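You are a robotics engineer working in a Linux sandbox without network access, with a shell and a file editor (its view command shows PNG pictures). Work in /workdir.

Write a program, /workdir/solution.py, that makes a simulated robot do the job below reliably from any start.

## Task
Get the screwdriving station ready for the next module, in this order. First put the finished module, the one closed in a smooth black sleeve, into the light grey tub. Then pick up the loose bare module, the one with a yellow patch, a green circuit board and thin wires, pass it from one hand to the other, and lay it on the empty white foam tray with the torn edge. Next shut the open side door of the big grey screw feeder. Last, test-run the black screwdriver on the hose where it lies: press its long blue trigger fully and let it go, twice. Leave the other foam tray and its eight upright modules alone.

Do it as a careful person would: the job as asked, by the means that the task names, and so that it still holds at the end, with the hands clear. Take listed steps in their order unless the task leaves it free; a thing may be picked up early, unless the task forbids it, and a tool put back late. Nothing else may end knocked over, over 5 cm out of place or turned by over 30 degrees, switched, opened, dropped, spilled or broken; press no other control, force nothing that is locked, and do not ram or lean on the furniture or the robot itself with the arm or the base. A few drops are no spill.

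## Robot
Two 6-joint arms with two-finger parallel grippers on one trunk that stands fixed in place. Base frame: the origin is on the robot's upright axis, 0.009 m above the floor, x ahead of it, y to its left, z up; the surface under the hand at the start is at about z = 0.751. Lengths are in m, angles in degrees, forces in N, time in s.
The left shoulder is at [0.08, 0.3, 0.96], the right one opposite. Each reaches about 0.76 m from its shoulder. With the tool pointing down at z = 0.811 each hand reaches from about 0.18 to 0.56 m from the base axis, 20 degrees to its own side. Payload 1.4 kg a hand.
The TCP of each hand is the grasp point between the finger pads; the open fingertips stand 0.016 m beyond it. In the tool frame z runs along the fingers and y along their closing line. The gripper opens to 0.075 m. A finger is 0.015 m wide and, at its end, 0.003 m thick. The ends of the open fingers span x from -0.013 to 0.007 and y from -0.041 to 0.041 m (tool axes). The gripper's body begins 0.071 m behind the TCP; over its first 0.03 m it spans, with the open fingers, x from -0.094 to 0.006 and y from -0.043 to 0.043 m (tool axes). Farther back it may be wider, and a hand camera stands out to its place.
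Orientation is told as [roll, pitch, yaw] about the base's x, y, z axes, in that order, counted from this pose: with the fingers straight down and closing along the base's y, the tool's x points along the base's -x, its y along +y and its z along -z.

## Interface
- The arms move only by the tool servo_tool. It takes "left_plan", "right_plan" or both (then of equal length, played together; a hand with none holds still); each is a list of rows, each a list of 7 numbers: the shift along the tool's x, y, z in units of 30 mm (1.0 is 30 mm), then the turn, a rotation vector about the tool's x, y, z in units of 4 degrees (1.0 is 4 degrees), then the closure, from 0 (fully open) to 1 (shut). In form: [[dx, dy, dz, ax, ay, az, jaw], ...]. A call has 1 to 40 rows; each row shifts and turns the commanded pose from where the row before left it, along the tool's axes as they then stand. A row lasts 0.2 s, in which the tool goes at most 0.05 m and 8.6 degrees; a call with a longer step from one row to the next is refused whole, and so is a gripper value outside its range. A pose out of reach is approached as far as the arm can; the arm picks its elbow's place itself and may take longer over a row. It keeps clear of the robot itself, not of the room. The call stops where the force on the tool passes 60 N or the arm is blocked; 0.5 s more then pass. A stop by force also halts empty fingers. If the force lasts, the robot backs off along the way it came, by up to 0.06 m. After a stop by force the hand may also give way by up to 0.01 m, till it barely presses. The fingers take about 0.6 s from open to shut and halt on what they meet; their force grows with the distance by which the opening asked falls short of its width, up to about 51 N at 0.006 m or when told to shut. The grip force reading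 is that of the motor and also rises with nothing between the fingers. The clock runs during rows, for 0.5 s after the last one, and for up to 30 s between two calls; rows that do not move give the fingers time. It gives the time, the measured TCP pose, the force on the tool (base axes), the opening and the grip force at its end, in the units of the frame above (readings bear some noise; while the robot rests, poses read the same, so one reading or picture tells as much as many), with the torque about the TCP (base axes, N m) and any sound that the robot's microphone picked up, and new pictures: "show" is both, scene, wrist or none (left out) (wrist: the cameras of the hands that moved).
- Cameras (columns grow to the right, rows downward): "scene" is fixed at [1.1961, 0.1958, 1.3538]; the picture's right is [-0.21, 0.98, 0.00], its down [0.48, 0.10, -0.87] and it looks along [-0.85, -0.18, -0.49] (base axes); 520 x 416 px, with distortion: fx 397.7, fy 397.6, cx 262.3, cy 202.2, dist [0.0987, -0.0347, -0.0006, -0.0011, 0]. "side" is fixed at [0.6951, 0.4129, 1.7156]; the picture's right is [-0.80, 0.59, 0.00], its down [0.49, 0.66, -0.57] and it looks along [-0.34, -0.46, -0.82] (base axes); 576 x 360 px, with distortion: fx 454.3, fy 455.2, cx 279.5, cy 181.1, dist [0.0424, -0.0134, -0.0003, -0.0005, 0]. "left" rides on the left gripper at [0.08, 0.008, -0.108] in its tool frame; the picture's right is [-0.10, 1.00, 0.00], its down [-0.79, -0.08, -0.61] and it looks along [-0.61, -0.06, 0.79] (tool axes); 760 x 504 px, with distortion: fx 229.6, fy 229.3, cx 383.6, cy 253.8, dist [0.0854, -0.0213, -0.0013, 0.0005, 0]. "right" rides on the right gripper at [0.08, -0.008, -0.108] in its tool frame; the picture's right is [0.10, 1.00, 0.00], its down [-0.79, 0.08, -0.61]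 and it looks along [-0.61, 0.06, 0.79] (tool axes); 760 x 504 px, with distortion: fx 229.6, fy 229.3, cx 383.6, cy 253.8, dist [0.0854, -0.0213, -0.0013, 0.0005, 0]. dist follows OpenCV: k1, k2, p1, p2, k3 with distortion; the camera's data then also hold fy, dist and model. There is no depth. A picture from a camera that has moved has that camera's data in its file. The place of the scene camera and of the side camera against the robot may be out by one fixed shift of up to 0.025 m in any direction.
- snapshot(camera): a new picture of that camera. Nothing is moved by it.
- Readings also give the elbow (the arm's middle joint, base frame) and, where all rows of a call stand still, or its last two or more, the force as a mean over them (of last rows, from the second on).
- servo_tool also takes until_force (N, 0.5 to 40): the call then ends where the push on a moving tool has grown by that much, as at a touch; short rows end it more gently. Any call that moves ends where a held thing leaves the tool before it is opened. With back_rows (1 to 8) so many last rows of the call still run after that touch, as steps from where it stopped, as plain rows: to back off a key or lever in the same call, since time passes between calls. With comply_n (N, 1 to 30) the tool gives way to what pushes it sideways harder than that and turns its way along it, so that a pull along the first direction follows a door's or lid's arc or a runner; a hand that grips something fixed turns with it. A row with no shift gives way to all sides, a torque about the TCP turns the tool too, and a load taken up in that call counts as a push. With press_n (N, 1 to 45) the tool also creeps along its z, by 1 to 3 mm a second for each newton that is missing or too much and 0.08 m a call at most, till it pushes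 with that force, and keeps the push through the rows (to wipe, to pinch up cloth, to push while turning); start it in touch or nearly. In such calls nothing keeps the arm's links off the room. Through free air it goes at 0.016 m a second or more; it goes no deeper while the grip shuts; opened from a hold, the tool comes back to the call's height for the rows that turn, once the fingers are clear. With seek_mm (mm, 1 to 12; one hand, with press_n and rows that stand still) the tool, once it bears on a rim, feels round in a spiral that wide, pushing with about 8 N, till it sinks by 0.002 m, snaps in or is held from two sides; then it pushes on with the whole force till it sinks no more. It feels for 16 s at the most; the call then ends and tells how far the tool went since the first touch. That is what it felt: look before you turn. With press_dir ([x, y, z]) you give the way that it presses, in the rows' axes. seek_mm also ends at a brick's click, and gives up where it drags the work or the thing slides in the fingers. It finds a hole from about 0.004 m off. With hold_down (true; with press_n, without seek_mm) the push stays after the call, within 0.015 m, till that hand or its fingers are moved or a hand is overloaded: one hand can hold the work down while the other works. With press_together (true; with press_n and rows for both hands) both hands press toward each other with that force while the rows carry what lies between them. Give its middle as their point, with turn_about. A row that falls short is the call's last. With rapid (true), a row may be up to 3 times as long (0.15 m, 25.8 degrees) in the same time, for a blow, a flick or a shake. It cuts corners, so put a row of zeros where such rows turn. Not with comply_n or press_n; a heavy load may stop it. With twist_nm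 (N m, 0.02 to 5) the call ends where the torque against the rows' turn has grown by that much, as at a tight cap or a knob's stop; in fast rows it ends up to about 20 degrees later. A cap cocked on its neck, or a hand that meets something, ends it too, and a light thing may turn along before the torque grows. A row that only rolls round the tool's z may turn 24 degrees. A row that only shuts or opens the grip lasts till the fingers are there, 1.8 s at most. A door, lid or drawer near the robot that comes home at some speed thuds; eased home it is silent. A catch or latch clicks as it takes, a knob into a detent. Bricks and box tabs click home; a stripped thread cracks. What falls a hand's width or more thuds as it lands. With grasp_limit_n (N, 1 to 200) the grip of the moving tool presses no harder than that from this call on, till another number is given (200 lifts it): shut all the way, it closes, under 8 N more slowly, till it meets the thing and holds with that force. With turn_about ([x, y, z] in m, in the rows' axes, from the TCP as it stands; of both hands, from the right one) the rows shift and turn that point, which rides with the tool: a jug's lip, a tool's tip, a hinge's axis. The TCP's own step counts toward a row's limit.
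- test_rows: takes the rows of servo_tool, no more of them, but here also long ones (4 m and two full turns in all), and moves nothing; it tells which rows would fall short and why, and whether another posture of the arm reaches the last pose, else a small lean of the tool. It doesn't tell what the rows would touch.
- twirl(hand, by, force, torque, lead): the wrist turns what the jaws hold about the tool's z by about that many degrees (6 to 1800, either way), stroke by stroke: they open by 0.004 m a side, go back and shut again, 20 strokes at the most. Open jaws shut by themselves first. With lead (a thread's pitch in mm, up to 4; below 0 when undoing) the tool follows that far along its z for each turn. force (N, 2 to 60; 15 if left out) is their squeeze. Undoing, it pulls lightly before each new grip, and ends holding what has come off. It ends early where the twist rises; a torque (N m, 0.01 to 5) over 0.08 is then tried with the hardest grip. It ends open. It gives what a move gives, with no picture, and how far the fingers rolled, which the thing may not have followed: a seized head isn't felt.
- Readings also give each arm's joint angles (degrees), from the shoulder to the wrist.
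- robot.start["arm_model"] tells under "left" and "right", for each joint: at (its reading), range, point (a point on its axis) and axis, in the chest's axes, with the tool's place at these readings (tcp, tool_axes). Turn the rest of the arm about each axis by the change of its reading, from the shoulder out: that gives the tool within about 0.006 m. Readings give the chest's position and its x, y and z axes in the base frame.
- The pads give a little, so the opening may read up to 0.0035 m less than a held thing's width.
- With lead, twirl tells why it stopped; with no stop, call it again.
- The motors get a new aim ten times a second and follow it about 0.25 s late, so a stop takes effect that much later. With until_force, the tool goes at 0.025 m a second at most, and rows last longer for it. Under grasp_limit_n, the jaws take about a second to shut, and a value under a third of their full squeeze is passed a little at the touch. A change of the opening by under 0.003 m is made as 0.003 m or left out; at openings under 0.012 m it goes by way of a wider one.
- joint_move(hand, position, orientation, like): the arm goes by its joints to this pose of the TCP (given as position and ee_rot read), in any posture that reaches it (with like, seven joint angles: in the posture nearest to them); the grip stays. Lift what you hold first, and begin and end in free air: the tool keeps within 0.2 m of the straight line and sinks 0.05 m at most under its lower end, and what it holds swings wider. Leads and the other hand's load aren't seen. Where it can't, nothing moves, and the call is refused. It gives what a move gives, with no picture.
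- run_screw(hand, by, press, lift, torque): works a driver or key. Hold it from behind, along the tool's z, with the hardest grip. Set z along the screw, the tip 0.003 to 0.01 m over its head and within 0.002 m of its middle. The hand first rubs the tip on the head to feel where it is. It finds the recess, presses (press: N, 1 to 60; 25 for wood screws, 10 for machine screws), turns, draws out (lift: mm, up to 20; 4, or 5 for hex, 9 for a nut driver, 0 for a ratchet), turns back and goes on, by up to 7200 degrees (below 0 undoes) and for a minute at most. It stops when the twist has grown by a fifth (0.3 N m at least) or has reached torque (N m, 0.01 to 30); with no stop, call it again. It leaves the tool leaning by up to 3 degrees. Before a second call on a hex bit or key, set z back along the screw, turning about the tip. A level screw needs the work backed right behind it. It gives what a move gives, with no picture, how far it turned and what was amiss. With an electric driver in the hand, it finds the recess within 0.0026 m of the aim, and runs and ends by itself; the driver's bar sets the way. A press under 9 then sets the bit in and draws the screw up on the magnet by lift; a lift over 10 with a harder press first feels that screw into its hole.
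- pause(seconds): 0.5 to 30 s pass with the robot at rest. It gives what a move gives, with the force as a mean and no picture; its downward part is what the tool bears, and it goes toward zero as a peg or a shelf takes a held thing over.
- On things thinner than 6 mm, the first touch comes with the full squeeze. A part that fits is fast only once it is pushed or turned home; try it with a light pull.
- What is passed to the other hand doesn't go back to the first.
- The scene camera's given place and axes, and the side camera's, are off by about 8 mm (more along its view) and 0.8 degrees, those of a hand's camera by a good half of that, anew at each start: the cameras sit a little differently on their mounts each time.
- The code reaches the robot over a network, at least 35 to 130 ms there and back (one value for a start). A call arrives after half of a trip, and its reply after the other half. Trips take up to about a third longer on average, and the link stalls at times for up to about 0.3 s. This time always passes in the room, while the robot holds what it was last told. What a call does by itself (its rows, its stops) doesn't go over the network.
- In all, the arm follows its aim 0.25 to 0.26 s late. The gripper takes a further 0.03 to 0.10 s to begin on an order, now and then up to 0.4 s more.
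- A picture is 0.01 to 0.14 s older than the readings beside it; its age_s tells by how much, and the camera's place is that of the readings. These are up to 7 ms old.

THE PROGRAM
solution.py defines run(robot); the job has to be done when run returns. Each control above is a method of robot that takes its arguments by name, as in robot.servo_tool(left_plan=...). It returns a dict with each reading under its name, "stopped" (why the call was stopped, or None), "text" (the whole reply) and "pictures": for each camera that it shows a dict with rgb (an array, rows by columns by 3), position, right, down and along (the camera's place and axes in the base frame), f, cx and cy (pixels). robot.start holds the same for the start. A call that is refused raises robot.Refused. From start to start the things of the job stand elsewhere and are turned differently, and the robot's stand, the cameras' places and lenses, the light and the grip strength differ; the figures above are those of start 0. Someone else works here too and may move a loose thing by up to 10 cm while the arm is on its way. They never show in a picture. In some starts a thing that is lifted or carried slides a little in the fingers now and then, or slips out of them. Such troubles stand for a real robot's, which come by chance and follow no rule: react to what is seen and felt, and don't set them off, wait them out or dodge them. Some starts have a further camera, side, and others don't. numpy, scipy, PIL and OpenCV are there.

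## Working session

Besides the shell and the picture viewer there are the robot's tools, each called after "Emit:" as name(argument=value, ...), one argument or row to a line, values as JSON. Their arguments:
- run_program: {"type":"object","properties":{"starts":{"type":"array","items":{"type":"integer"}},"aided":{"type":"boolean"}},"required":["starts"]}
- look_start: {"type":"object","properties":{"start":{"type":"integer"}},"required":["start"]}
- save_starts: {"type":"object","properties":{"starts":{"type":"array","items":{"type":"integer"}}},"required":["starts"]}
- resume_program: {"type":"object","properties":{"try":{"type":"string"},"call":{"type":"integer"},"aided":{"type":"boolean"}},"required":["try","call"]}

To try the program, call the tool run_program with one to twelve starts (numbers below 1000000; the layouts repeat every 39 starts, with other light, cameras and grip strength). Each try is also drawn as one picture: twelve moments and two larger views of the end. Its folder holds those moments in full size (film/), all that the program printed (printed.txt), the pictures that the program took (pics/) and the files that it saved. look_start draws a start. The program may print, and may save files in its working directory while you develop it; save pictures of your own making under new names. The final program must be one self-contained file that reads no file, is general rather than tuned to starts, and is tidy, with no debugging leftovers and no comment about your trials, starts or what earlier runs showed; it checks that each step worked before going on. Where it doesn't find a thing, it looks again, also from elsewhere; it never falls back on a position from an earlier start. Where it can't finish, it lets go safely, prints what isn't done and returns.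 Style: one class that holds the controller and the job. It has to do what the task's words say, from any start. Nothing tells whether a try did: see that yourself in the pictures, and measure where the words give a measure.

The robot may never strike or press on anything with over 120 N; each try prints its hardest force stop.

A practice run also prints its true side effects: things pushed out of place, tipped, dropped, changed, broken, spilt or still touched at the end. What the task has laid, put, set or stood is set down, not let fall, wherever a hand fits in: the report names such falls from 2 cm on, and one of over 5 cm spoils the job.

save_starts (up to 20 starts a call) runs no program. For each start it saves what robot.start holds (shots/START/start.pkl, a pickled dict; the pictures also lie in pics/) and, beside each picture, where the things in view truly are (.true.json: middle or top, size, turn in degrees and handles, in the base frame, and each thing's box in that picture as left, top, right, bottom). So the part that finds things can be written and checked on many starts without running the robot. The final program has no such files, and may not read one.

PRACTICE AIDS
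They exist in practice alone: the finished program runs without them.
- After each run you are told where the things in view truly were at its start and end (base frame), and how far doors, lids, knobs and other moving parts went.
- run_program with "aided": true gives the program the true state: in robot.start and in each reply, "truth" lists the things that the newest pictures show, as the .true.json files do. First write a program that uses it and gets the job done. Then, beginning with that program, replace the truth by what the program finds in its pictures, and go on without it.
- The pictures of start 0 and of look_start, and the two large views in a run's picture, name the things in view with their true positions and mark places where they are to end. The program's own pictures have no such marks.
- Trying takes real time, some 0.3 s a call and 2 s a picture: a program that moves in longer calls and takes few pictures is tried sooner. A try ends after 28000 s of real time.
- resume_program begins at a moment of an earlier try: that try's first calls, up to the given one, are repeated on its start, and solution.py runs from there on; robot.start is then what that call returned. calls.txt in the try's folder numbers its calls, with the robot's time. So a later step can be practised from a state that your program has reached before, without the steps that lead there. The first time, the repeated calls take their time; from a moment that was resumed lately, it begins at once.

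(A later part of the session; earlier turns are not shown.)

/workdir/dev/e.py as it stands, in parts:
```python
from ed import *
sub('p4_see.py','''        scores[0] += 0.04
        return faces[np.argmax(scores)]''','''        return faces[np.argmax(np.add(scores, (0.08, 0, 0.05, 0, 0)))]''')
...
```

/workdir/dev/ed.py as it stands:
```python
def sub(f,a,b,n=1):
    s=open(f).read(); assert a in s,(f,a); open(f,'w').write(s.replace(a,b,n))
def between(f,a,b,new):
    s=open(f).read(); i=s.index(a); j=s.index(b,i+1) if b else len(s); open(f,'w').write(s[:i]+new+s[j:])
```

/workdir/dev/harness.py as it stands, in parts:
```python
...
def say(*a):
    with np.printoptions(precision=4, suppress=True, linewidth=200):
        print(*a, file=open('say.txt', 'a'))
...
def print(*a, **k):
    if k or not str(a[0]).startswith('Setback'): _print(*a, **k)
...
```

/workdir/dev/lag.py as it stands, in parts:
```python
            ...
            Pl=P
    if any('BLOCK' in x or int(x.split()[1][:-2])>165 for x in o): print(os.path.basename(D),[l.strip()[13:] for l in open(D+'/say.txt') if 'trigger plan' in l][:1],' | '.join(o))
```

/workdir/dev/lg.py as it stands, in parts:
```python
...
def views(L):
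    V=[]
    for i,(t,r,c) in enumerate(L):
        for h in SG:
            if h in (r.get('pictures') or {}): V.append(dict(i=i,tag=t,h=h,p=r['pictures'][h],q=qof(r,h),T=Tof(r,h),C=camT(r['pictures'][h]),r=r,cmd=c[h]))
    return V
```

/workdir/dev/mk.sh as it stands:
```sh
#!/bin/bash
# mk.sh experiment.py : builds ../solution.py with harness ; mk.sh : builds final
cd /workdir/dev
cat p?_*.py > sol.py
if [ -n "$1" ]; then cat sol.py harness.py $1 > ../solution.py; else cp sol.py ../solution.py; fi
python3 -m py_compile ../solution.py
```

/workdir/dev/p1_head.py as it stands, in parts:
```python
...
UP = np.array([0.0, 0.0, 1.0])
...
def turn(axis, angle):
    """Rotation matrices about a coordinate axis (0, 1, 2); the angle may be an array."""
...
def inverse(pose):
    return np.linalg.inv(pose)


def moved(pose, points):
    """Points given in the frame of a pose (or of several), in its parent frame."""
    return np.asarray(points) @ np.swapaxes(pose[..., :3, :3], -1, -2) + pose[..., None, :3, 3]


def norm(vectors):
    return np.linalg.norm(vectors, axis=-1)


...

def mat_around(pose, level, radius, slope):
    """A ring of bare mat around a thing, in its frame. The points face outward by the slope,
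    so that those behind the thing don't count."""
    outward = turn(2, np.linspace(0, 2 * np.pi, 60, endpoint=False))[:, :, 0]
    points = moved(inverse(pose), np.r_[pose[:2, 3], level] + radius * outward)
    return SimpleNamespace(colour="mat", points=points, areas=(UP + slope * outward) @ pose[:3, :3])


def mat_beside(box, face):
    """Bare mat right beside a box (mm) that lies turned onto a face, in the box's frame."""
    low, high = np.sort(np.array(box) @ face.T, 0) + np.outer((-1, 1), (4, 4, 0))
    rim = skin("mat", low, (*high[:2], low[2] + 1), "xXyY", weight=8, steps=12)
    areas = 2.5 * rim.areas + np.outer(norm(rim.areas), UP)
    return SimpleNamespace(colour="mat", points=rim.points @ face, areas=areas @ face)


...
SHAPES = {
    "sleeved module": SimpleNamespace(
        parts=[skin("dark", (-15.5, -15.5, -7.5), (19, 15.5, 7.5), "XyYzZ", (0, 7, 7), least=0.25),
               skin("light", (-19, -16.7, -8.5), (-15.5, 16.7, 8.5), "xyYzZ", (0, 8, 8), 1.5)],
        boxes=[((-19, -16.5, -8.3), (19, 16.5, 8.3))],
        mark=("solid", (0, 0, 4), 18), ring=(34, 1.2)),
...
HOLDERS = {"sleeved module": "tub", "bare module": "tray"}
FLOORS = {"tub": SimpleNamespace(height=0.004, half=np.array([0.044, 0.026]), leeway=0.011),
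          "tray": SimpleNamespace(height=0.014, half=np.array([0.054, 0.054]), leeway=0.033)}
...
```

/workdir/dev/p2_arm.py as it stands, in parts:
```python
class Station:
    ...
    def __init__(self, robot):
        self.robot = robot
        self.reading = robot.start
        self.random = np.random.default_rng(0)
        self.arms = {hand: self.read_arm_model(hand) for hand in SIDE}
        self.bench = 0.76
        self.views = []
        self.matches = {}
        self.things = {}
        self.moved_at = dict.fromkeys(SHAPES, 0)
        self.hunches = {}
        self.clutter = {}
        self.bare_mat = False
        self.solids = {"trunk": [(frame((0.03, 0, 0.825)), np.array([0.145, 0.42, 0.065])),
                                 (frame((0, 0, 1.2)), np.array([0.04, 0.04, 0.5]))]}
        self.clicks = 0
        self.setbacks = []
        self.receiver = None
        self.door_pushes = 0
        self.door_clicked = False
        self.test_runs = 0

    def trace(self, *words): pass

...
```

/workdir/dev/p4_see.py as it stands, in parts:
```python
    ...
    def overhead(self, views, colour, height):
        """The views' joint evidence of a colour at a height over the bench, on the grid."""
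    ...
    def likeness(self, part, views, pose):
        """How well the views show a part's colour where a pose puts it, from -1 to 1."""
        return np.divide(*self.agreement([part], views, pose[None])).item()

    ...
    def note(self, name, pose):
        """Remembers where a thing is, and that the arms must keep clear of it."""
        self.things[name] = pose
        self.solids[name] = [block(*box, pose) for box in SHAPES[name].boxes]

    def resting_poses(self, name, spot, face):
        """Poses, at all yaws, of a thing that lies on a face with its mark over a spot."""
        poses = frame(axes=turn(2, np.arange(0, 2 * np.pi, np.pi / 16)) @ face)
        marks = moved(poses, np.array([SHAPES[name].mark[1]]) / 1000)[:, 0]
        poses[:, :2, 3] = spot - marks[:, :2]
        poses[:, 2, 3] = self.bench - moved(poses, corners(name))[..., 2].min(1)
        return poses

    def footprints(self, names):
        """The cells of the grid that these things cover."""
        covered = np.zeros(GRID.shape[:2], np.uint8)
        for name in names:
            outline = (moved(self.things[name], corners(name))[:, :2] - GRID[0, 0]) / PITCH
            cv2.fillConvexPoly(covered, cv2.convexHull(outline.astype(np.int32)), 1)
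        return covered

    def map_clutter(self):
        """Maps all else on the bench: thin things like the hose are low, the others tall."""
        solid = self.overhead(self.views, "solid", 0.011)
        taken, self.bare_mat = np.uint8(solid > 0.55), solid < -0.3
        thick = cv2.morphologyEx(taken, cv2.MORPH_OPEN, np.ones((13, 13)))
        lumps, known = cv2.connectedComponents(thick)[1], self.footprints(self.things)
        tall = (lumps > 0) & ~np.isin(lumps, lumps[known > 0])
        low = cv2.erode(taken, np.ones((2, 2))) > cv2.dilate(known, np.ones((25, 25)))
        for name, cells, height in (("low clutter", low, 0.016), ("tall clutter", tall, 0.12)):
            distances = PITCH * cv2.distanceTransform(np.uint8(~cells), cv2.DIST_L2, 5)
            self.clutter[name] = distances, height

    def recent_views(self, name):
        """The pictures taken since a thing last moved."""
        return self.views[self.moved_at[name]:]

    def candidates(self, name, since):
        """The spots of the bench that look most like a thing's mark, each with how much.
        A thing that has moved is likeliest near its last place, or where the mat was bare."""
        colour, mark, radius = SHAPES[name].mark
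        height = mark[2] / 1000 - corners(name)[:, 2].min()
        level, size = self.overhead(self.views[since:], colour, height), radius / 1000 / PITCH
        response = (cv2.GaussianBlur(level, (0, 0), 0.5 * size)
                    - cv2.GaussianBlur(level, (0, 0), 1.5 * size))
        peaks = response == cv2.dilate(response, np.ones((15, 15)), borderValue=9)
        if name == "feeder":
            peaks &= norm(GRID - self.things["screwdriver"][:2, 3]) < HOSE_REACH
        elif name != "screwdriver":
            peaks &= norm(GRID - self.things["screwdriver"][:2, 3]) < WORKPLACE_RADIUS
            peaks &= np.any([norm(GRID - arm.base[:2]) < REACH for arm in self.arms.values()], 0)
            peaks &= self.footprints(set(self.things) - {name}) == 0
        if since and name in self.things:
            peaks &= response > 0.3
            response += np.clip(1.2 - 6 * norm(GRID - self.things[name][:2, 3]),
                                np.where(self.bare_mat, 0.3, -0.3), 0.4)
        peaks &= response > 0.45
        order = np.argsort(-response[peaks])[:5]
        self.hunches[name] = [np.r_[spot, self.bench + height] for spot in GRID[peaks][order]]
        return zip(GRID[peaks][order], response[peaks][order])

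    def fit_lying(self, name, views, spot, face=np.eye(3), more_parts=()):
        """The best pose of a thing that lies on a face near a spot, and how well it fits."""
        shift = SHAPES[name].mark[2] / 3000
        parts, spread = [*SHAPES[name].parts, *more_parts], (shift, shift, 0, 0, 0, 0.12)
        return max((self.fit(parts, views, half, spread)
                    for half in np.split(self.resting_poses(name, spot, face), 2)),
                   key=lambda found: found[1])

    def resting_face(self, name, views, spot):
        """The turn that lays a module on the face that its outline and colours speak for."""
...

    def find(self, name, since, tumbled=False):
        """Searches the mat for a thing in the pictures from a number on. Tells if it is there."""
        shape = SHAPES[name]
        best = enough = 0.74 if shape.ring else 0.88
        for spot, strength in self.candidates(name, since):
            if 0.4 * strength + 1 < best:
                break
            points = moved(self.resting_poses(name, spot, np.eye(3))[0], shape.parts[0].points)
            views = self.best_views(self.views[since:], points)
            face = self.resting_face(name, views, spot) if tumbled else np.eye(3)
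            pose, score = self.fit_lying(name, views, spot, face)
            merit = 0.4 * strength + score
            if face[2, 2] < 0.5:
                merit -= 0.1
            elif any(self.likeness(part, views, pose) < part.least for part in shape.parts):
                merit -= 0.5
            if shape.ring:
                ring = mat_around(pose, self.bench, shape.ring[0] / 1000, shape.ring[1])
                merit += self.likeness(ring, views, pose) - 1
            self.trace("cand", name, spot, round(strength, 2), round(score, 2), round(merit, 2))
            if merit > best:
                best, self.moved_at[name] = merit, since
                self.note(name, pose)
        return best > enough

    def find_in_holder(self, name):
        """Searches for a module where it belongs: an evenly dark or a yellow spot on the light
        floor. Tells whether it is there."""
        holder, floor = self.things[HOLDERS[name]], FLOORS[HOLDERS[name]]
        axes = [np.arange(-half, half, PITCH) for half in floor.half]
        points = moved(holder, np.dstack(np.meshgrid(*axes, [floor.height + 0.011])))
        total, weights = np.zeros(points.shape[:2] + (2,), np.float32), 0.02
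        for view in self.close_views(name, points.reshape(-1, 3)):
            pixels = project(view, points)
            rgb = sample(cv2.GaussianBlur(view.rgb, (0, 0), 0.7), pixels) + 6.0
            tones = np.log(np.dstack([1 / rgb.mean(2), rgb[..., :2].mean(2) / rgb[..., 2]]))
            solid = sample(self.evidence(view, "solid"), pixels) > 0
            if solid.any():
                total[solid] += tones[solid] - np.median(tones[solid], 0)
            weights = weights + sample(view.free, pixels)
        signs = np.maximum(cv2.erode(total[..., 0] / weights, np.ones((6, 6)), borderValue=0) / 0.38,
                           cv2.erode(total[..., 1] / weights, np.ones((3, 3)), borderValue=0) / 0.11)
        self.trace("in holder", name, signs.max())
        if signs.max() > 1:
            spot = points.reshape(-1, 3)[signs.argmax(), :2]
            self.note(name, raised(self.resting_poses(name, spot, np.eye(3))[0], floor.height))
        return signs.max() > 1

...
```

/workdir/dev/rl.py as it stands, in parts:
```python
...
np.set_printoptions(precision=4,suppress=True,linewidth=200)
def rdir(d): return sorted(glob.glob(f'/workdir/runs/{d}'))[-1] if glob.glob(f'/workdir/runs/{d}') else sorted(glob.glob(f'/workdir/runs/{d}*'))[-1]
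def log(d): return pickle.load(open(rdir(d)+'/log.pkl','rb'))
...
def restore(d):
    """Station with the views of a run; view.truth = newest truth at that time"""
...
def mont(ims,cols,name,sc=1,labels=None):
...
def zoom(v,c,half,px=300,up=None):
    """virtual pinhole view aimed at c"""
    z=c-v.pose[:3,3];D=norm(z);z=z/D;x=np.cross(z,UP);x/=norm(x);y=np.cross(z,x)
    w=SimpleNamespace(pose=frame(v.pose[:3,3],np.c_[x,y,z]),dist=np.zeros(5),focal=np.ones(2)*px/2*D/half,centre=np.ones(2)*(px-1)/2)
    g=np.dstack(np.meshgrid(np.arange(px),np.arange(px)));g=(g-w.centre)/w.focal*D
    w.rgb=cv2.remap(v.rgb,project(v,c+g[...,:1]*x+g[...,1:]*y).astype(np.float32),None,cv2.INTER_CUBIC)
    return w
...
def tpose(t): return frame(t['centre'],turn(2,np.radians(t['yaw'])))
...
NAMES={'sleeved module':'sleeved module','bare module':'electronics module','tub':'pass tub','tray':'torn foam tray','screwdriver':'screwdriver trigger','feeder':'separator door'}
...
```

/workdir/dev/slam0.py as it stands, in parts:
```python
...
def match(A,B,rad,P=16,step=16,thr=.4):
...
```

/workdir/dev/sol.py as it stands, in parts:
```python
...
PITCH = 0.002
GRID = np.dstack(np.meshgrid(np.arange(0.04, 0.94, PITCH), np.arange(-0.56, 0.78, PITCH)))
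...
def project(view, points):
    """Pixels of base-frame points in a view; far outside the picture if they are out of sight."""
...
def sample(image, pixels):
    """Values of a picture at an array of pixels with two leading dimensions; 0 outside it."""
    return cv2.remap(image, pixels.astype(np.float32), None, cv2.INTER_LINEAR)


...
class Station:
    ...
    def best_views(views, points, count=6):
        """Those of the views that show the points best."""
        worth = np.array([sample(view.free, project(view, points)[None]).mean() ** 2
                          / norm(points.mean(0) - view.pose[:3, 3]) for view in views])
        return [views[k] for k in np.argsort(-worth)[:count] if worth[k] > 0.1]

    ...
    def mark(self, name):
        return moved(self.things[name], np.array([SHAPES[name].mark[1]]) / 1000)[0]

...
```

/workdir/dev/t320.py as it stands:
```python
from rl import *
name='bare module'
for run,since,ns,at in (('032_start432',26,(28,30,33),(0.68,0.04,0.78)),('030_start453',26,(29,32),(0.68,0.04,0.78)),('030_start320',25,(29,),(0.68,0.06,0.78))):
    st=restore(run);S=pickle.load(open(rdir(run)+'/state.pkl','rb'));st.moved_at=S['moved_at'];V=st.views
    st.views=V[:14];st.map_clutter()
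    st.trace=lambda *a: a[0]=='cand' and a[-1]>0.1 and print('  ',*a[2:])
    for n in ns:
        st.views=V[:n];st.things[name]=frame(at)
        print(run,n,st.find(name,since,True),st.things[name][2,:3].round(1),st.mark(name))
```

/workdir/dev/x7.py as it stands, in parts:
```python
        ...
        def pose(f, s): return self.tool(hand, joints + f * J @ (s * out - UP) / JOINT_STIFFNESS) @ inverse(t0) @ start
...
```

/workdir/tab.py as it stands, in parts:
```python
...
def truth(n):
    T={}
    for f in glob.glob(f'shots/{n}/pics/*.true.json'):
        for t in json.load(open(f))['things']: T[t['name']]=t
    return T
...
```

View /workdir/v/o.png

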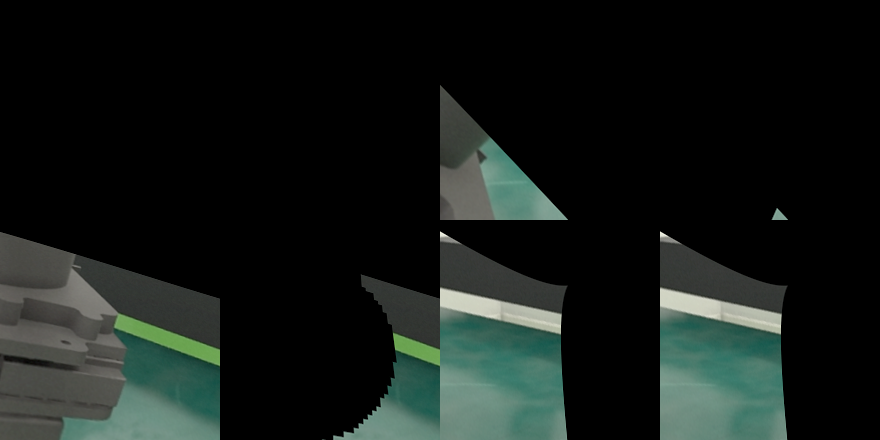

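```bash
cd /workdir/dev && python3 - <<'E'
from ed import *
between('p1_head.py','def mat_around(','def mat_beside(','')
sub('p4_see.py','''    def find(self, name, since, tumbled=False):''','''    def mat_around(self, name, pose):
        """The ring of mat around a thing, in its frame, but for where other loose things lie.
        The points face outward, so that those behind the thing don't count."""
        radius, slope = SHAPES[name].ring
        outward = turn(2, np.linspace(0, 2 * np.pi, 60, endpoint=False))[:, :, 0]
        points = np.r_[pose[:2, 3], self.bench] + radius / 1000 * outward
        areas = (UP + slope * outward) @ pose[:3, :3]
        for thing, gaps in self.gaps(points).items():
            if name in HOLDERS and thing in {*HOLDERS, *FLOORS} - {name}:
                areas[gaps < 0.015] *= 0.15
        return SimpleNamespace(colour="mat", points=moved(inverse(pose), points), areas=areas)

    def find(self, name, since, tumbled=False):''')
sub('p4_see.py','''                ring = mat_around(pose, self.bench, shape.ring[0] / 1000, shape.ring[1])
                merit += self.likeness(ring, views, pose) - 1
''','''                merit += self.likeness(self.mat_around(name, pose), views, pose) - 1
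''')
E
./mk.sh x6.py; python3 t320.py | awk '$NF>0.6 || /start/'; cat > reg.py <<'E'
# replays every module locate of logged runs: merit of the true candidate and of the best false one
from rl import *
import re
for d in sys.argv[1:]:
  for D in sorted(glob.glob(f'/workdir/runs/{d}')):
    if not os.path.exists(D+'/state.pkl'): continue
    st=restore(os.path.basename(D));V=st.views;st.views=V[:14];st.map_clutter();o=[]
    ev=[re.match(r'\[\d+ v(\d+) t\d+\] (.*)',l) for l in open(D+'/say.txt')];ev=[(int(m[1]),m[2]) for m in ev if m]
    for (a,w),(b,_) in zip(ev,ev[1:]):
        name=w[7:]
        if name not in HOLDERS or b-a>5: continue
        T=V[b-1].truth;t=T[NAMES[name]];since=b-1
        while since and norm(np.subtract(V[since-1].truth[NAMES[name]]['centre'],t['centre']))<.003: since-=1
        if since: since=min(max(since,a),b-1)
        for k in HOLDERS: st.note(k,tpose(T[NAMES[k]]))
        st.views=V[:b];c=[];st.trace=lambda *x: x[0]=='cand' and c.append((norm(x[2]-t['centre'][:2])<.04,x[-1]))
        cands=st.candidates;L=list(cands(name,since));P=st.things[name];face=1
        for one in L:
            st.candidates=lambda *x:[one]
            if st.find(name,since,bool(since)) and c[-1][0]: face=st.things[name][2,2]
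            st.note(name,P)
        st.candidates=cands
        o.append(f"{name[0]}{'*'*bool(since)} {max([m for k,m in c if k],default=0):.1f}/{max([m for k,m in c if not k],default=0):.1f}{'' if face>.5 else 'TUMB%d'%t['tilt']}")
    print(os.path.basename(D),', '.join(o),flush=True)
E
export OMP_NUM_THREADS=1; (python3 reg.py '026*' > /tmp/r1 & python3 reg.py '027*' '032_start[138]*' > /tmp/r2; wait); cat /tmp/r1 /tmp/r2
```

```text
032_start432 28 False [0. 0. 1.] [0.659 0.04  0.784]
   [0.59 0.08] 1.29 0.69 0.96
032_start432 30 True [1. 0. 0.] [0.5876 0.0763 0.7786]
   [0.588 0.082] 1.19 0.62 0.85
032_start432 33 True [1. 0. 0.] [0.5873 0.077  0.7786]
   [0.61 0.  ] 1.26 0.76 1.07
030_start453 29 True [0. 0. 1.] [ 0.6114 -0.001   0.7791]
   [0.608 0.   ] 1.16 0.63 0.71
030_start453 32 False [0. 0. 1.] [0.659 0.04  0.784]
   [0.492 0.008] 1.38 0.51 0.95
   [ 0.18 -0.18] 0.95 0.68 0.95
030_start320 29 True [1. 0. 0.] [0.4981 0.008  0.7737]
026_start25 s 1.2/-0.3, b 1.0/-0.6, s 1.2/-0.3, s* 0.0/1.1, b 1.0/-0.1, b* 0.0/0.9
026_start30 s 1.2/-0.4, b 1.4/-0.6, s 1.2/-0.4, s* 0.0/-0.2, b 1.4/-0.1, b* 0.0/1.2
026_start32 s 1.2/-0.4, b 1.2/-0.5, s 1.2/-0.4, s* 0.0/-0.2, b 1.2/-0.1, b* 1.4/0.7, b* 0.0/-0.1
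026_start33 s 1.1/-0.4, b 1.1/-0.5, s 1.1/-0.3, s* 0.0/0.9, b 1.1/-0.3, b* 0.0/-0.3
026_start34 s 1.1/-0.4, b 1.0/-0.6, s 1.1/-0.4, s* 0.0/-0.2, b 1.0/-0.3, b* 0.0/0.2
026_start36 s 1.1/0.2, b 1.0/-0.7, s 1.1/0.2, s* 0.0/-0.2, b 1.0/-0.6, b* 0.0/0.6
026_start37 s 1.2/-0.4, b 1.1/-0.6, s 1.2/-0.4, s* 0.0/0.2, b 1.2/-0.1, b* 0.0/0.9
026_start38 s 1.1/-0.4, b 1.2/-0.6, s 1.1/-0.4, s* 0.0/0.2, b 1.2/-0.2, b* 0.0/0.4
027_start78 s 1.2/-0.3, b 1.2/-0.4, s 1.2/-0.3, s* 0.0/0.3, b 1.2/-0.4, b* 0.0/0.6
027_start80 s 1.3/-0.3, b 1.2/-0.4, s 1.3/-0.3, s* 0.0/0.2, b 1.2/-0.1, b* 0.0/0.8
027_start81 s 1.1/-0.4, b 1.2/-0.7, s 1.1/-0.4, s* 0.0/0.5, b 1.2/-0.5, b* 0.0/-0.1
027_start82 s 1.2/-0.4, b 1.2/-0.5, s 1.2/-0.5, s* 0.0/0.3, b 1.1/-0.3, b* 0.0/0.6
027_start83 s 1.2/-0.5, b 1.2/-0.6, s 1.2/-0.5, s* 0.0/0.6, b 1.2/-0.3, b* 1.2/0.6, b* 1.6/1.2, b* 0.0/0.5
027_start84 s 1.1/-0.4, b 1.1/-0.7, s 1.1/-0.4, s* 0.0/0.2, b 1.1/-0.6, b 1.1/-0.6, b* 1.5/1.0, b* 1.5/0.7, b* 1.6/1.1, b* 1.1/0.7, b* 1.4/0.5TUMB0, b* 1.0/0.8, b* 1.5/1.0, b* 1.1/1.0
027_start85 s 1.2/-0.5, b 1.4/-0.7, s 1.2/-0.5, s* 0.0/-0.2, b 1.4/-0.3, b* 0.0/-1.2
027_start87 s 1.2/-0.5, b 1.4/-0.7, s 1.2/-0.5, s* 0.0/0.6, b 1.3/-0.2, b* 1.5/0.7, b* 1.5/0.4, b* 0.0/0.5
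032_start1454 s 1.2/-0.2, b 1.4/-0.3, s 1.2/-0.2, s* 0.0/0.1, b 1.4/-0.1, b* 1.5/1.1, b* 1.4/0.9, b* 1.4/0.8, b* 0.0/0.3
032_start315 s 1.1/-0.4, b 1.2/-0.7, s 1.1/-0.4, s* 0.0/0.7, b 1.1/-0.2, b* 1.4/0.2, b* 0.0/-0.2
032_start320 s 1.2/-0.2, b 1.1/-0.7, s 1.2/-0.2, s* 0.0/-0.1, b 1.0/-0.3, b* 0.0/-0.1
032_start80 s 1.3/-0.2, b 1.2/-0.5, s 1.3/-0.2, s* 0.0/-0.1, b 1.2/-0.1, b* 1.5/0.3, b* 0.0/0.5
```

```bash
cd /workdir/dev && python3 - <<'E'
s=open('reg.py').read()
s=s.replace("            st.note(name,P)\n","""            if not c[-1][0] and c[-1][1]>.74 and 'V' in os.environ:
                m=st.mark(name);vs=st.best_views(st.views[since:],moved(st.things[name],SHAPES[name].parts[0].points));r=st.mat_around(name,st.things[name])
                seen=np.max([sample(v.free,project(v,moved(st.things[name],r.points))[None])[0] for v in vs],0).mean() if vs else 0
                if vs: ims.append(gam(zoom(vs[0],m,.08,160).rgb,.7));lab.append(f'{name[0]}{c[-1][1]:.1f} n{len(vs)} s{seen:.1f} d{norm(m-vs[0].pose[:3,3]):.2f}')
            st.note(name,P)
""").replace("import re\n","import re\nims=[];lab=[]\n")+"if ims: mont(ims[:24],6,'o',labels=lab)\n"
open('reg.py','w').write(s)
E
V=1 python3 reg.py '026_start25' '026_start3[037]' '027_start8[34]' '032_start1454' > /dev/null
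```

```text
(no output)
```

View /workdir/v/o.png

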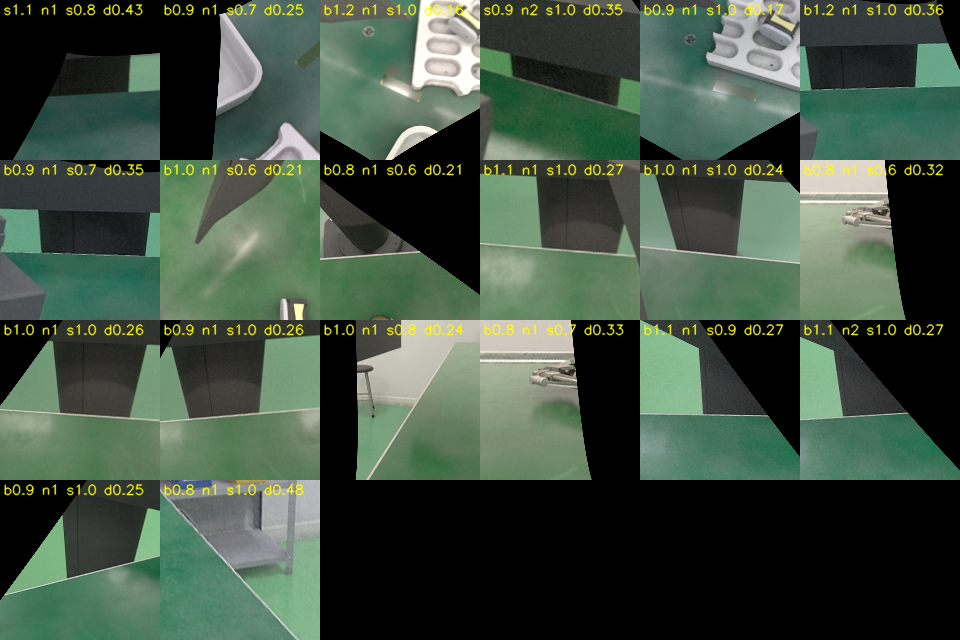

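```bash
cd /workdir/dev && python3 - <<'E'
from ed import *
between('p4_see.py','    def map_clutter(','    def recent_views(','''    def map_clutter(self):
        """Maps all else on the bench: thin things like the hose are low, the others tall.
        Also notes where there is room for a module to turn up later."""
        solid = self.overhead(self.views, "solid", 0.011)
        taken = np.uint8(solid > 0.55)
        thick = cv2.morphologyEx(taken, cv2.MORPH_OPEN, np.ones((13, 13)))
        lumps, known = cv2.connectedComponents(thick)[1], self.footprints(self.things)
        tall = (lumps > 0) & ~np.isin(lumps, lumps[known > 0])
        low = cv2.erode(taken, np.ones((2, 2))) > cv2.dilate(known, np.ones((25, 25)))
        for name, cells, height in (("low clutter", low, 0.016), ("tall clutter", tall, 0.12)):
            distances = PITCH * cv2.distanceTransform(np.uint8(~cells), cv2.DIST_L2, 5)
            self.clutter[name] = distances, height
        modules = cv2.dilate(self.footprints(set(HOLDERS) & set(self.things)), np.ones((15, 15)))
        self.vacancy = np.clip(0.2 - 0.7 * solid + modules, -0.3, 0.4)

''')
sub('p2_arm.py','self.bare_mat = False','self.vacancy = 0')
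sub('p4_see.py','''each with how much.
        A thing that has moved is likeliest near its last place, or where the mat was bare."""''','''each with how much.
        A module that has moved is likeliest on a vacant spot, anything else near its last one."""''')
between('p4_see.py','        if since and name in self.things:\n            peaks','    def fit_lying(','''        peaks &= response > 0.3
        if since and name in self.things:
            near = np.clip(1.2 - 6 * norm(GRID - self.things[name][:2, 3]), -0.3, 0.4)
            response += self.vacancy if name in HOLDERS else near
        peaks &= response > 0.45
        order = np.argsort(-response[peaks])[:5]
        return [(np.r_[spot, self.bench + height], strength)
                for spot, strength in zip(GRID[peaks][order], response[peaks][order])]

''')
between('p4_see.py','    def find(self','    def find_in_holder(','''    def examine(self, name, views, spot, tumbled):
        """The likeliest pose of a thing near a spot, and how much speaks for it."""
        shape = SHAPES[name]
        points = moved(self.resting_poses(name, spot, np.eye(3))[0], shape.parts[0].points)
        views = self.best_views(views, points)
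        face = self.resting_face(name, views, spot) if tumbled else np.eye(3)
        pose, merit = self.fit_lying(name, views, spot, face)
        if face[2, 2] < 0.5:
            merit -= 0.1
        elif any(self.likeness(part, views, pose) < part.least for part in shape.parts):
            merit -= 0.5
        if shape.ring:
            merit += self.likeness(self.mat_around(name, pose), views, pose) - 1
        if tumbled:
            sights = [view.pose[:3, 3] - spot for view in views]
            merit -= 0.25 * max(2 - sum(sight[2] > 0.45 * norm(sight) for sight in sights), 0)
        return pose, merit

    def find(self, name, since, tumbled=False):
        """Searches the mat for a thing in the pictures from a number on. Tells if it is there;
        if not, the hunches say where a closer look might find it."""
        best = enough = 0.74 if SHAPES[name].ring else 0.88
        hunches = {}
        for spot, strength in self.candidates(name, since):
            if 0.4 * strength + 1 < best:
                break
            pose, merit = self.examine(name, self.views[since:], spot, tumbled)
            merit += 0.4 * strength
            hunches[merit] = spot
            self.trace("cand", name, spot[:2], round(strength, 2), round(merit, 2))
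            if merit > best:
                best, self.moved_at[name] = merit, since
                self.note(name, pose)
        self.hunches[name] = [hunches[merit] for merit in sorted(hunches, reverse=True)]
        return best > enough

''')
sub('p4_see.py','poses[:, :2, 3] = spot - marks[:, :2]','poses[:, :2, 3] = spot[:2] - marks[:, :2]')
sub('p4_see.py','spot = points.reshape(-1, 3)[signs.argmax(), :2]','spot = points.reshape(-1, 3)[signs.argmax()]')
s=open('reg.py').read()
s=s.replace("st.views=V[:14];st.map_clutter()","st.views=V[:14];[st.note(k,tpose(V[13].truth[NAMES[k]])) for k in HOLDERS];st.map_clutter()");open('reg.py','w').write(s)
E
./mk.sh x6.py; export OMP_NUM_THREADS=1; (python3 reg.py '026*' > /tmp/r1 & python3 reg.py '027*' '032_start[138]*' > /tmp/r2; wait); cat /tmp/r1 /tmp/r2 | sed 's/ [sb] [0-9.]*\/[-0-9.]*,//g'; python3 t320.py | awk '$NF>0.6 || /start/'
```

```text
026_start25 s* 0.0/0.6, b* 0.0/0.2
026_start30 s* 0.0/-0.4, b* 0.0/0.9
026_start32 s* 0.0/-0.4, b* 1.4/0.5, b* 0.0/-1.0
026_start33 s* 0.0/0.9, b* 0.0/-0.5
026_start34 s* 0.0/-0.4, b* 0.0/-0.1
026_start36 s* 0.0/-0.4, b* 0.0/0.3
026_start37 s* 0.0/-0.4, b* 0.0/0.7
026_start38 s* 0.0/0.6, b* 0.0/0.0
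027_start78 s* 0.0/0.5, b* 0.0/0.2
027_start80 s* 0.0/-0.0, b* 0.0/0.6
027_start81 s* 0.0/0.3, b* 0.0/-0.3
027_start82 s* 0.0/0.1, b* 0.0/0.3
027_start83 s* 0.0/-0.1, b* 1.2/0.2, b* 1.6/0.9, b* 0.0/0.2
027_start84 s* 0.0/0.0, b* 1.5/0.7, b* 1.5/0.7, b* 1.6/0.8, b* 0.6/0.3, b* 1.4/0.3TUMB0, b* 0.5/0.4, b* 1.5/0.1, b* 0.6/0.6
027_start85 s* 0.0/-0.4, b* 0.0/0.7
027_start87 s* 0.0/0.3, b* 1.5/0.4, b* 1.5/0.3, b* 0.0/0.3
032_start1454 s* 0.0/0.5, b* 1.5/1.2, b* 1.4/0.8, b* 1.4/0.4, b* 0.0/-0.2
032_start315 s* 0.0/0.6, b* 1.4/0.4, b* 0.0/-0.2
032_start320 s* 0.0/-0.6, b* 0.0/-0.3
032_start80 s* 0.0/-0.0, b* 1.5/0.0, b* 0.0/0.4
032_start432 28 False [0. 0. 1.] [0.659 0.04  0.784]
   [0.59 0.08] 1.29 0.96
032_start432 30 True [1. 0. 0.] [0.5876 0.0763 0.7786]
   [0.588 0.082] 1.19 0.85
032_start432 33 True [1. 0. 0.] [0.5873 0.077  0.7786]
   [0.61 0.  ] 1.26 1.07
030_start453 29 True [0. 0. 1.] [ 0.6114 -0.001   0.7791]
   [0.608 0.   ] 1.16 0.71
030_start453 32 False [0. 0. 1.] [0.659 0.04  0.784]
   [0.492 0.008] 1.48 0.99
030_start320 29 True [1. 0. 0.] [0.4981 0.008  0.7737]
```

```bash
cd /workdir/dev && sed -i "s/if not c\[-1\]\[0\] and c\[-1\]\[1\]>.74 and/if (not c[-1][0] or face<.5) and c[-1][1]>.74 and/" reg.py && V=1 python3 reg.py '026_start3[03]' '027_start8[34]' '032_start1454' > /dev/null
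```

```text
(no output)
```

View /workdir/v/o.png

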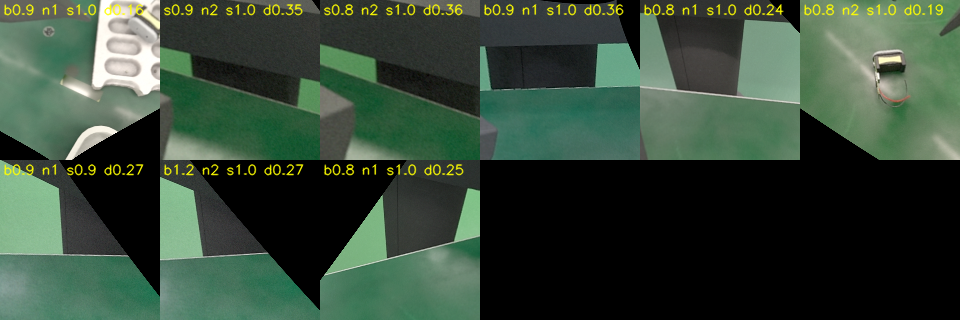

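Emit:
run_program(
  starts=[432,453,442,328,258],
  aided=true,
)

```text
start 432: the program ran to its end; ended at 396 s after 185 calls; force stops 0; side effects: module tipped; picture: runs/033_start432/film.png
truly, at the start (base frame, m): sleeved module middle [0.356, -0.103, 0.775], turned -61.0 degrees; pass tub middle [0.373, 0.246, 0.784], turned 95.0 degrees; electronics module middle [0.447, 0.105, 0.775], turned 139.0 degrees; torn foam tray middle [0.685, 0.033, 0.774], turned 93.0 degrees; separator door middle [0.628, -0.204, 0.981], turned to 40.0 degrees (shut 0.0, open 110.0); screwdriver trigger middle [0.441, -0.266, 0.809], turned to -0.0 degrees (shut 0.0, open 3.0); screwdriver direction switch middle [0.391, -0.301, 0.806], slid to -0.004 (shut -0.004, open 0.004); auto-feed screwdriver middle [0.483, -0.216, 0.788], turned -141.0 degrees; clear screw tube middle [0.502, -0.263, 0.829]; screwdriver hose bundle middle [0.514, -0.384, 0.774]; round sticker middle [0.591, 0.173, 0.767], turned -21.0 degrees; tape strip middle [0.543, 0.11, 0.767], turned -92.0 degrees; feeder power switch middle [0.581, -0.384, 1.081], turned to 24.0 degrees (shut -24.0, open 24.0); vibration dial middle [0.608, -0.313, 1.075], turned to 0.0 degrees (shut -110.0, open 110.0); screw feeder middle [0.713, -0.361, 0.917], turned -175.0 degrees; counter reset button middle [0.649, -0.372, 1.068], slid to -0.0 (shut 0.0, open 0.002)
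truly, at the end (base frame, m): sleeved module middle [0.373, 0.246, 0.779], turned 11.0 degrees; pass tub middle [0.373, 0.246, 0.784], turned 95.0 degrees; electronics module middle [0.668, 0.043, 0.789], turned 162.0 degrees; torn foam tray middle [0.685, 0.033, 0.774], turned 93.0 degrees; separator door middle [0.618, -0.246, 0.981], turned to -0.0 degrees (shut 0.0, open 110.0); screwdriver trigger middle [0.441, -0.266, 0.809], turned to -0.0 degrees (shut 0.0, open 3.0); screwdriver direction switch middle [0.391, -0.301, 0.806], slid to -0.004 (shut -0.004, open 0.004); screwdriver hose bundle middle [0.514, -0.384, 0.774]; clear screw tube middle [0.502, -0.263, 0.83]; feeder power switch middle [0.581, -0.384, 1.081], turned to 24.0 degrees (shut -24.0, open 24.0); auto-feed screwdriver middle [0.483, -0.216, 0.788], turned -141.0 degrees; module holder middle [0.532, 0.684, 0.783], turned -88.0 degrees; vibration dial middle [0.608, -0.313, 1.075], turned to -0.0 degrees (shut -110.0, open 110.0)
truly, parts that move: separator door turns from 0 (shut) to 110 (open) degrees: 40 at the start, -0 to 40 on the way, -0 at the end; screwdriver trigger turns from 0 (shut) to 3 (open) degrees: -0 at the start, -0 to 3.4 on the way, -0 at the end; screwdriver direction switch slides from -4 (shut) to 4 (open) mm: -4 at the start, -4 to -4 on the way, -4 at the end; feeder power switch turns from -24 (shut) to 24 (open) degrees: 24 at the start, 24 to 24 on the way, 24 at the end; vibration dial turns from -110 (shut) to 110 (open) degrees: 0 at the start, 0 to 0 on the way, -0 at the end; counter reset button slides from 0 (shut) to 2 (open) mm: -0 at the start, -0 to -0 on the way, -0 at the end; manual feed button slides from 0 (shut) to 2 (open) mm: -0 at the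 start, -0 to -0 on the way, -0 at the end; change bit button slides from 0 (shut) to 2 (open) mm: -0 at the start, -0 to -0 on the way, -0 at the end
The job is done.

start 453: the program ran to its end; ended at 392 s after 188 calls; force stops 0; side effects: none; picture: runs/033_start453/film.png
truly, at the start (base frame, m): sleeved module middle [0.335, -0.152, 0.773], turned -58.0 degrees; pass tub middle [0.495, 0.119, 0.782], turned -96.0 degrees; electronics module middle [0.333, -0.017, 0.773], turned -154.0 degrees; torn foam tray middle [0.684, 0.038, 0.771], turned -58.0 degrees; separator door middle [0.61, -0.243, 0.978], turned to 33.0 degrees (shut 0.0, open 110.0); screwdriver trigger middle [0.431, -0.31, 0.807], turned to -0.0 degrees (shut 0.0, open 3.0); screwdriver direction switch middle [0.383, -0.348, 0.804], slid to -0.004 (shut -0.004, open 0.004); auto-feed screwdriver middle [0.469, -0.257, 0.786], turned -138.0 degrees; clear screw tube middle [0.492, -0.302, 0.827]; round sticker middle [0.552, 0.139, 0.764], turned -18.0 degrees; screwdriver hose bundle middle [0.514, -0.426, 0.772]; tape strip middle [0.509, 0.073, 0.764], turned -88.0 degrees; vibration dial middle [0.601, -0.346, 1.072], turned to 0.0 degrees (shut -110.0, open 110.0); feeder power switch middle [0.578, -0.418, 1.079], turned to 24.0 degrees (shut -24.0, open 24.0); module holder middle [0.461, 0.644, 0.78], turned -85.0 degrees; reject tub middle [0.684, 0.535, 0.782], turned -84.0 degrees
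truly, at the end (base frame, m): sleeved module middle [0.492, 0.119, 0.777], turned 1.0 degrees; pass tub middle [0.495, 0.12, 0.782], turned -96.0 degrees; electronics module middle [0.667, 0.044, 0.787], turned 142.0 degrees; torn foam tray middle [0.685, 0.038, 0.771], turned -58.0 degrees; separator door middle [0.606, -0.278, 0.978], turned to 0.0 degrees (shut 0.0, open 110.0); screwdriver trigger middle [0.431, -0.31, 0.807], turned to -0.0 degrees (shut 0.0, open 3.0); screwdriver direction switch middle [0.383, -0.348, 0.804], slid to -0.004 (shut -0.004, open 0.004); clear screw tube middle [0.492, -0.302, 0.827]; screwdriver hose bundle middle [0.514, -0.426, 0.772]; auto-feed screwdriver middle [0.469, -0.257, 0.786], turned -138.0 degrees; feeder power switch middle [0.578, -0.418, 1.079], turned to 24.0 degrees (shut -24.0, open 24.0); vibration dial middle [0.601, -0.346, 1.072], turned to -0.0 degrees (shut -110.0, open 110.0); counter reset button middle [0.645, -0.402, 1.066], slid to -0.0 (shut 0.0, open 0.002)
truly, parts that move: separator door turns from 0 (shut) to 110 (open) degrees: 33 at the start, 0 to 33 on the way, 0 at the end; screwdriver trigger turns from 0 (shut) to 3 (open) degrees: -0 at the start, -0 to 3.4 on the way, -0 at the end; screwdriver direction switch slides from -4 (shut) to 4 (open) mm: -4 at the start, -4 to -4 on the way, -4 at the end; vibration dial turns from -110 (shut) to 110 (open) degrees: 0 at the start, 0 to 0 on the way, -0 at the end; feeder power switch turns from -24 (shut) to 24 (open) degrees: 24 at the start, 24 to 24 on the way, 24 at the end; counter reset button slides from 0 (shut) to 2 (open) mm: -0 at the start, -0 to -0 on the way, -0 at the end; manual feed button slides from 0 (shut) to 2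 (open) mm: -0 at the start, -0 to -0 on the way, -0 at the end; change bit button slides from 0 (shut) to 2 (open) mm: -0 at the start, -0 to -0 on the way, -0 at the end
The job is done.

start 442: the program ran to its end; ended at 367 s after 170 calls; force stops 0; side effects: none; picture: runs/033_start442/film.png
truly, at the start (base frame, m): sleeved module middle [0.328, -0.193, 0.769], turned -66.0 degrees; pass tub middle [0.402, -0.016, 0.776], turned -75.0 degrees; electronics module middle [0.264, -0.033, 0.769], turned -124.0 degrees; torn foam tray middle [0.604, -0.068, 0.768], turned 9.0 degrees; separator door middle [0.594, -0.311, 0.974], turned to 45.4 degrees (shut 0.0, open 110.0); screwdriver trigger middle [0.4, -0.363, 0.803], turned to -0.0 degrees (shut 0.0, open 3.0); screwdriver direction switch middle [0.347, -0.394, 0.8], slid to -0.004 (shut -0.004, open 0.004); auto-feed screwdriver middle [0.445, -0.316, 0.782], turned -146.0 degrees; clear screw tube middle [0.461, -0.364, 0.823]; screwdriver hose bundle middle [0.457, -0.483, 0.768]; round sticker middle [0.583, 0.064, 0.761], turned -26.0 degrees; vibration dial middle [0.563, -0.423, 1.069], turned to 0.0 degrees (shut -110.0, open 110.0); tape strip middle [0.531, 0.005, 0.761], turned -96.0 degrees; module holder middle [0.564, 0.577, 0.774], turned -93.0 degrees; feeder power switch middle [0.53, -0.491, 1.075], turned to 24.0 degrees (shut -24.0, open 24.0); screw feeder middle [0.663, -0.479, 0.91], turned -179.0 degrees
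truly, at the end (base frame, m): sleeved module middle [0.401, -0.02, 0.773], turned 12.0 degrees; pass tub middle [0.402, -0.016, 0.776], turned -75.0 degrees; electronics module middle [0.612, -0.052, 0.783], turned -30.0 degrees; torn foam tray middle [0.613, -0.072, 0.767], turned 9.0 degrees; separator door middle [0.577, -0.356, 0.974], turned to 0.0 degrees (shut 0.0, open 110.0); screwdriver trigger middle [0.4, -0.363, 0.803], turned to -0.0 degrees (shut 0.0, open 3.0); screwdriver direction switch middle [0.347, -0.394, 0.8], slid to -0.004 (shut -0.004, open 0.004); clear screw tube middle [0.461, -0.364, 0.823]; screwdriver hose bundle middle [0.457, -0.483, 0.768]; auto-feed screwdriver middle [0.445, -0.316, 0.782], turned -146.0 degrees; feeder power switch middle [0.53, -0.491, 1.075], turned to 24.0 degrees (shut -24.0, open 24.0); vibration dial middle [0.563, -0.423, 1.069], turned to -0.0 degrees (shut -110.0, open 110.0); counter reset button middle [0.599, -0.484, 1.062], slid to -0.0 (shut 0.0, open 0.002); module holder middle [0.564, 0.577, 0.774], turned -93.0 degrees; screw feeder middle [0.663, -0.479, 0.91], turned -179.0 degrees
truly, parts that move: separator door turns from 0 (shut) to 110 (open) degrees: 45.4 at the start, 0 to 45.4 on the way, 0 at the end; screwdriver trigger turns from 0 (shut) to 3 (open) degrees: -0 at the start, -0 to 3.4 on the way, -0 at the end; screwdriver direction switch slides from -4 (shut) to 4 (open) mm: -4 at the start, -4 to -4 on the way, -4 at the end; vibration dial turns from -110 (shut) to 110 (open) degrees: 0 at the start, 0 to 0 on the way, -0 at the end; feeder power switch turns from -24 (shut) to 24 (open) degrees: 24 at the start, 24 to 24 on the way, 24 at the end; counter reset button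 slides from 0 (shut) to 2 (open) mm: -0 at the start, -0 to -0 on the way, -0 at the end; manual feed button slides from 0 (shut) to 2 (open) mm: -0 at the start, -0 to -0 on the way, -0 at the end; change bit button slides from 0 (shut) to 2 (open) mm: -0 at the start, -0 to -0 on the way, -0 at the end
The job is done.

start 328: the program ran to its end; ended at 336 s after 163 calls; force stops 0; side effects: none; picture: runs/033_start328/film.png
truly, at the start (base frame, m): sleeved module middle [0.352, -0.131, 0.766], turned -63.0 degrees; pass tub middle [0.538, 0.168, 0.773], turned -10.0 degrees; electronics module middle [0.351, 0.083, 0.766], turned 116.0 degrees; torn foam tray middle [0.758, -0.078, 0.764], turned 113.0 degrees; separator door middle [0.621, -0.24, 0.971], turned to 40.0 degrees (shut 0.0, open 110.0); screwdriver trigger middle [0.433, -0.297, 0.8], turned to -0.0 degrees (shut 0.0, open 3.0); screwdriver direction switch middle [0.382, -0.331, 0.797], slid to -0.004 (shut -0.004, open 0.004); auto-feed screwdriver middle [0.476, -0.248, 0.779], turned -143.0 degrees; clear screw tube middle [0.494, -0.295, 0.82]; screwdriver hose bundle middle [0.507, -0.419, 0.765]; tape strip middle [0.545, 0.077, 0.757], turned -93.0 degrees; feeder power switch middle [0.569, -0.418, 1.072], turned to 24.0 degrees (shut -24.0, open 24.0); vibration dial middle [0.599, -0.349, 1.065], turned to 0.0 degrees (shut -110.0, open 110.0); counter reset button middle [0.638, -0.408, 1.059], slid to -0.0 (shut 0.0, open 0.002); screw feeder middle [0.702, -0.399, 0.907], turned -176.0 degrees; module holder middle [0.55, 0.65, 0.772], turned -90.0 degrees
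truly, at the end (base frame, m): sleeved module middle [0.539, 0.168, 0.77], turned 71.0 degrees; pass tub middle [0.54, 0.167, 0.773], turned -9.0 degrees; electronics module middle [0.747, -0.086, 0.78], turned 1.0 degrees; torn foam tray middle [0.758, -0.078, 0.764], turned 113.0 degrees; separator door middle [0.61, -0.282, 0.971], turned to -0.0 degrees (shut 0.0, open 110.0); screwdriver trigger middle [0.433, -0.297, 0.8], turned to -0.0 degrees (shut 0.0, open 3.0); screwdriver direction switch middle [0.382, -0.331, 0.797], slid to -0.004 (shut -0.004, open 0.004); screwdriver hose bundle middle [0.507, -0.419, 0.765]; clear screw tube middle [0.494, -0.295, 0.82]; feeder power switch middle [0.569, -0.418, 1.072], turned to 24.0 degrees (shut -24.0, open 24.0); auto-feed screwdriver middle [0.476, -0.248, 0.779], turned -143.0 degrees; vibration dial middle [0.599, -0.349, 1.065], turned to -0.0 degrees (shut -110.0, open 110.0); module holder middle [0.55, 0.65, 0.772], turned -90.0 degrees; counter reset button middle [0.638, -0.408, 1.059], slid to -0.0 (shut 0.0, open 0.002)
truly, parts that move: separator door turns from 0 (shut) to 110 (open) degrees: 40 at the start, -0 to 40 on the way, -0 at the end; screwdriver trigger turns from 0 (shut) to 3 (open) degrees: -0 at the start, -0 to 3.4 on the way, -0 at the end; screwdriver direction switch slides from -4 (shut) to 4 (open) mm: -4 at the start, -4 to -4 on the way, -4 at the end; feeder power switch turns from -24 (shut) to 24 (open) degrees: 24 at the start, 24 to 24 on the way, 24 at the end; vibration dial turns from -110 (shut) to 110 (open) degrees: 0 at the start, 0 to 0 on the way, -0 at the end; counter reset button slides from 0 (shut) to 2 (open) mm: -0 at the start, -0 to -0 on the way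, -0 at the end; manual feed button slides from 0 (shut) to 2 (open) mm: -0 at the start, -0 to -0 on the way, -0 at the end; change bit button slides from 0 (shut) to 2 (open) mm: -0 at the start, -0 to -0 on the way, -0 at the end
The job is done.

start 258: the program ran to its end; ended at 371 s after 177 calls; force stops 0; side effects: none; picture: runs/033_start258/film.png
truly, at the start (base frame, m): sleeved module middle [0.335, -0.152, 0.773], turned -58.0 degrees; pass tub middle [0.495, 0.119, 0.782], turned -96.0 degrees; electronics module middle [0.333, -0.017, 0.773], turned -154.0 degrees; torn foam tray middle [0.684, 0.038, 0.771], turned -58.0 degrees; separator door middle [0.61, -0.243, 0.978], turned to 33.0 degrees (shut 0.0, open 110.0); screwdriver trigger middle [0.431, -0.31, 0.807], turned to -0.0 degrees (shut 0.0, open 3.0); screwdriver direction switch middle [0.383, -0.348, 0.804], slid to -0.004 (shut -0.004, open 0.004); auto-feed screwdriver middle [0.469, -0.257, 0.786], turned -138.0 degrees; clear screw tube middle [0.492, -0.302, 0.827]; round sticker middle [0.552, 0.139, 0.764], turned -18.0 degrees; screwdriver hose bundle middle [0.514, -0.426, 0.772]; tape strip middle [0.509, 0.073, 0.764], turned -88.0 degrees; vibration dial middle [0.601, -0.346, 1.072], turned to 0.0 degrees (shut -110.0, open 110.0); feeder power switch middle [0.578, -0.418, 1.079], turned to 24.0 degrees (shut -24.0, open 24.0); module holder middle [0.461, 0.644, 0.78], turned -85.0 degrees; reject tub middle [0.684, 0.535, 0.782], turned -84.0 degrees
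truly, at the end (base frame, m): sleeved module middle [0.492, 0.119, 0.777], turned 0.0 degrees; pass tub middle [0.495, 0.119, 0.782], turned -96.0 degrees; electronics module middle [0.694, 0.048, 0.787], turned -39.0 degrees; torn foam tray middle [0.684, 0.038, 0.771], turned -58.0 degrees; separator door middle [0.606, -0.278, 0.978], turned to 0.0 degrees (shut 0.0, open 110.0); screwdriver trigger middle [0.431, -0.31, 0.807], turned to -0.0 degrees (shut 0.0, open 3.0); screwdriver direction switch middle [0.383, -0.348, 0.804], slid to -0.004 (shut -0.004, open 0.004); clear screw tube middle [0.492, -0.302, 0.827]; module holder middle [0.461, 0.644, 0.78], turned -85.0 degrees; screwdriver hose bundle middle [0.514, -0.426, 0.772]; auto-feed screwdriver middle [0.469, -0.257, 0.786], turned -138.0 degrees; feeder power switch middle [0.578, -0.418, 1.079], turned to 24.0 degrees (shut -24.0, open 24.0); vibration dial middle [0.601, -0.346, 1.072], turned to -0.0 degrees (shut -110.0, open 110.0); counter reset button middle [0.645, -0.402, 1.066], slid to -0.0 (shut 0.0, open 0.002)
truly, parts that move: separator door turns from 0 (shut) to 110 (open) degrees: 33 at the start, -0 to 33 on the way, 0 at the end; screwdriver trigger turns from 0 (shut) to 3 (open) degrees: -0 at the start, -0 to 3.4 on the way, -0 at the end; screwdriver direction switch slides from -4 (shut) to 4 (open) mm: -4 at the start, -4 to -4 on the way, -4 at the end; vibration dial turns from -110 (shut) to 110 (open) degrees: 0 at the start, 0 to 0 on the way, -0 at the end; feeder power switch turns from -24 (shut) to 24 (open) degrees: 24 at the start, 24 to 24 on the way, 24 at the end; counter reset button slides from 0 (shut) to 2 (open) mm: -0 at the start, -0 to -0 on the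 way, -0 at the end; manual feed button slides from 0 (shut) to 2 (open) mm: -0 at the start, -0 to -0 on the way, -0 at the end; change bit button slides from 0 (shut) to 2 (open) mm: -0 at the start, -0 to -0 on the way, -0 at the end
The job is done.
```

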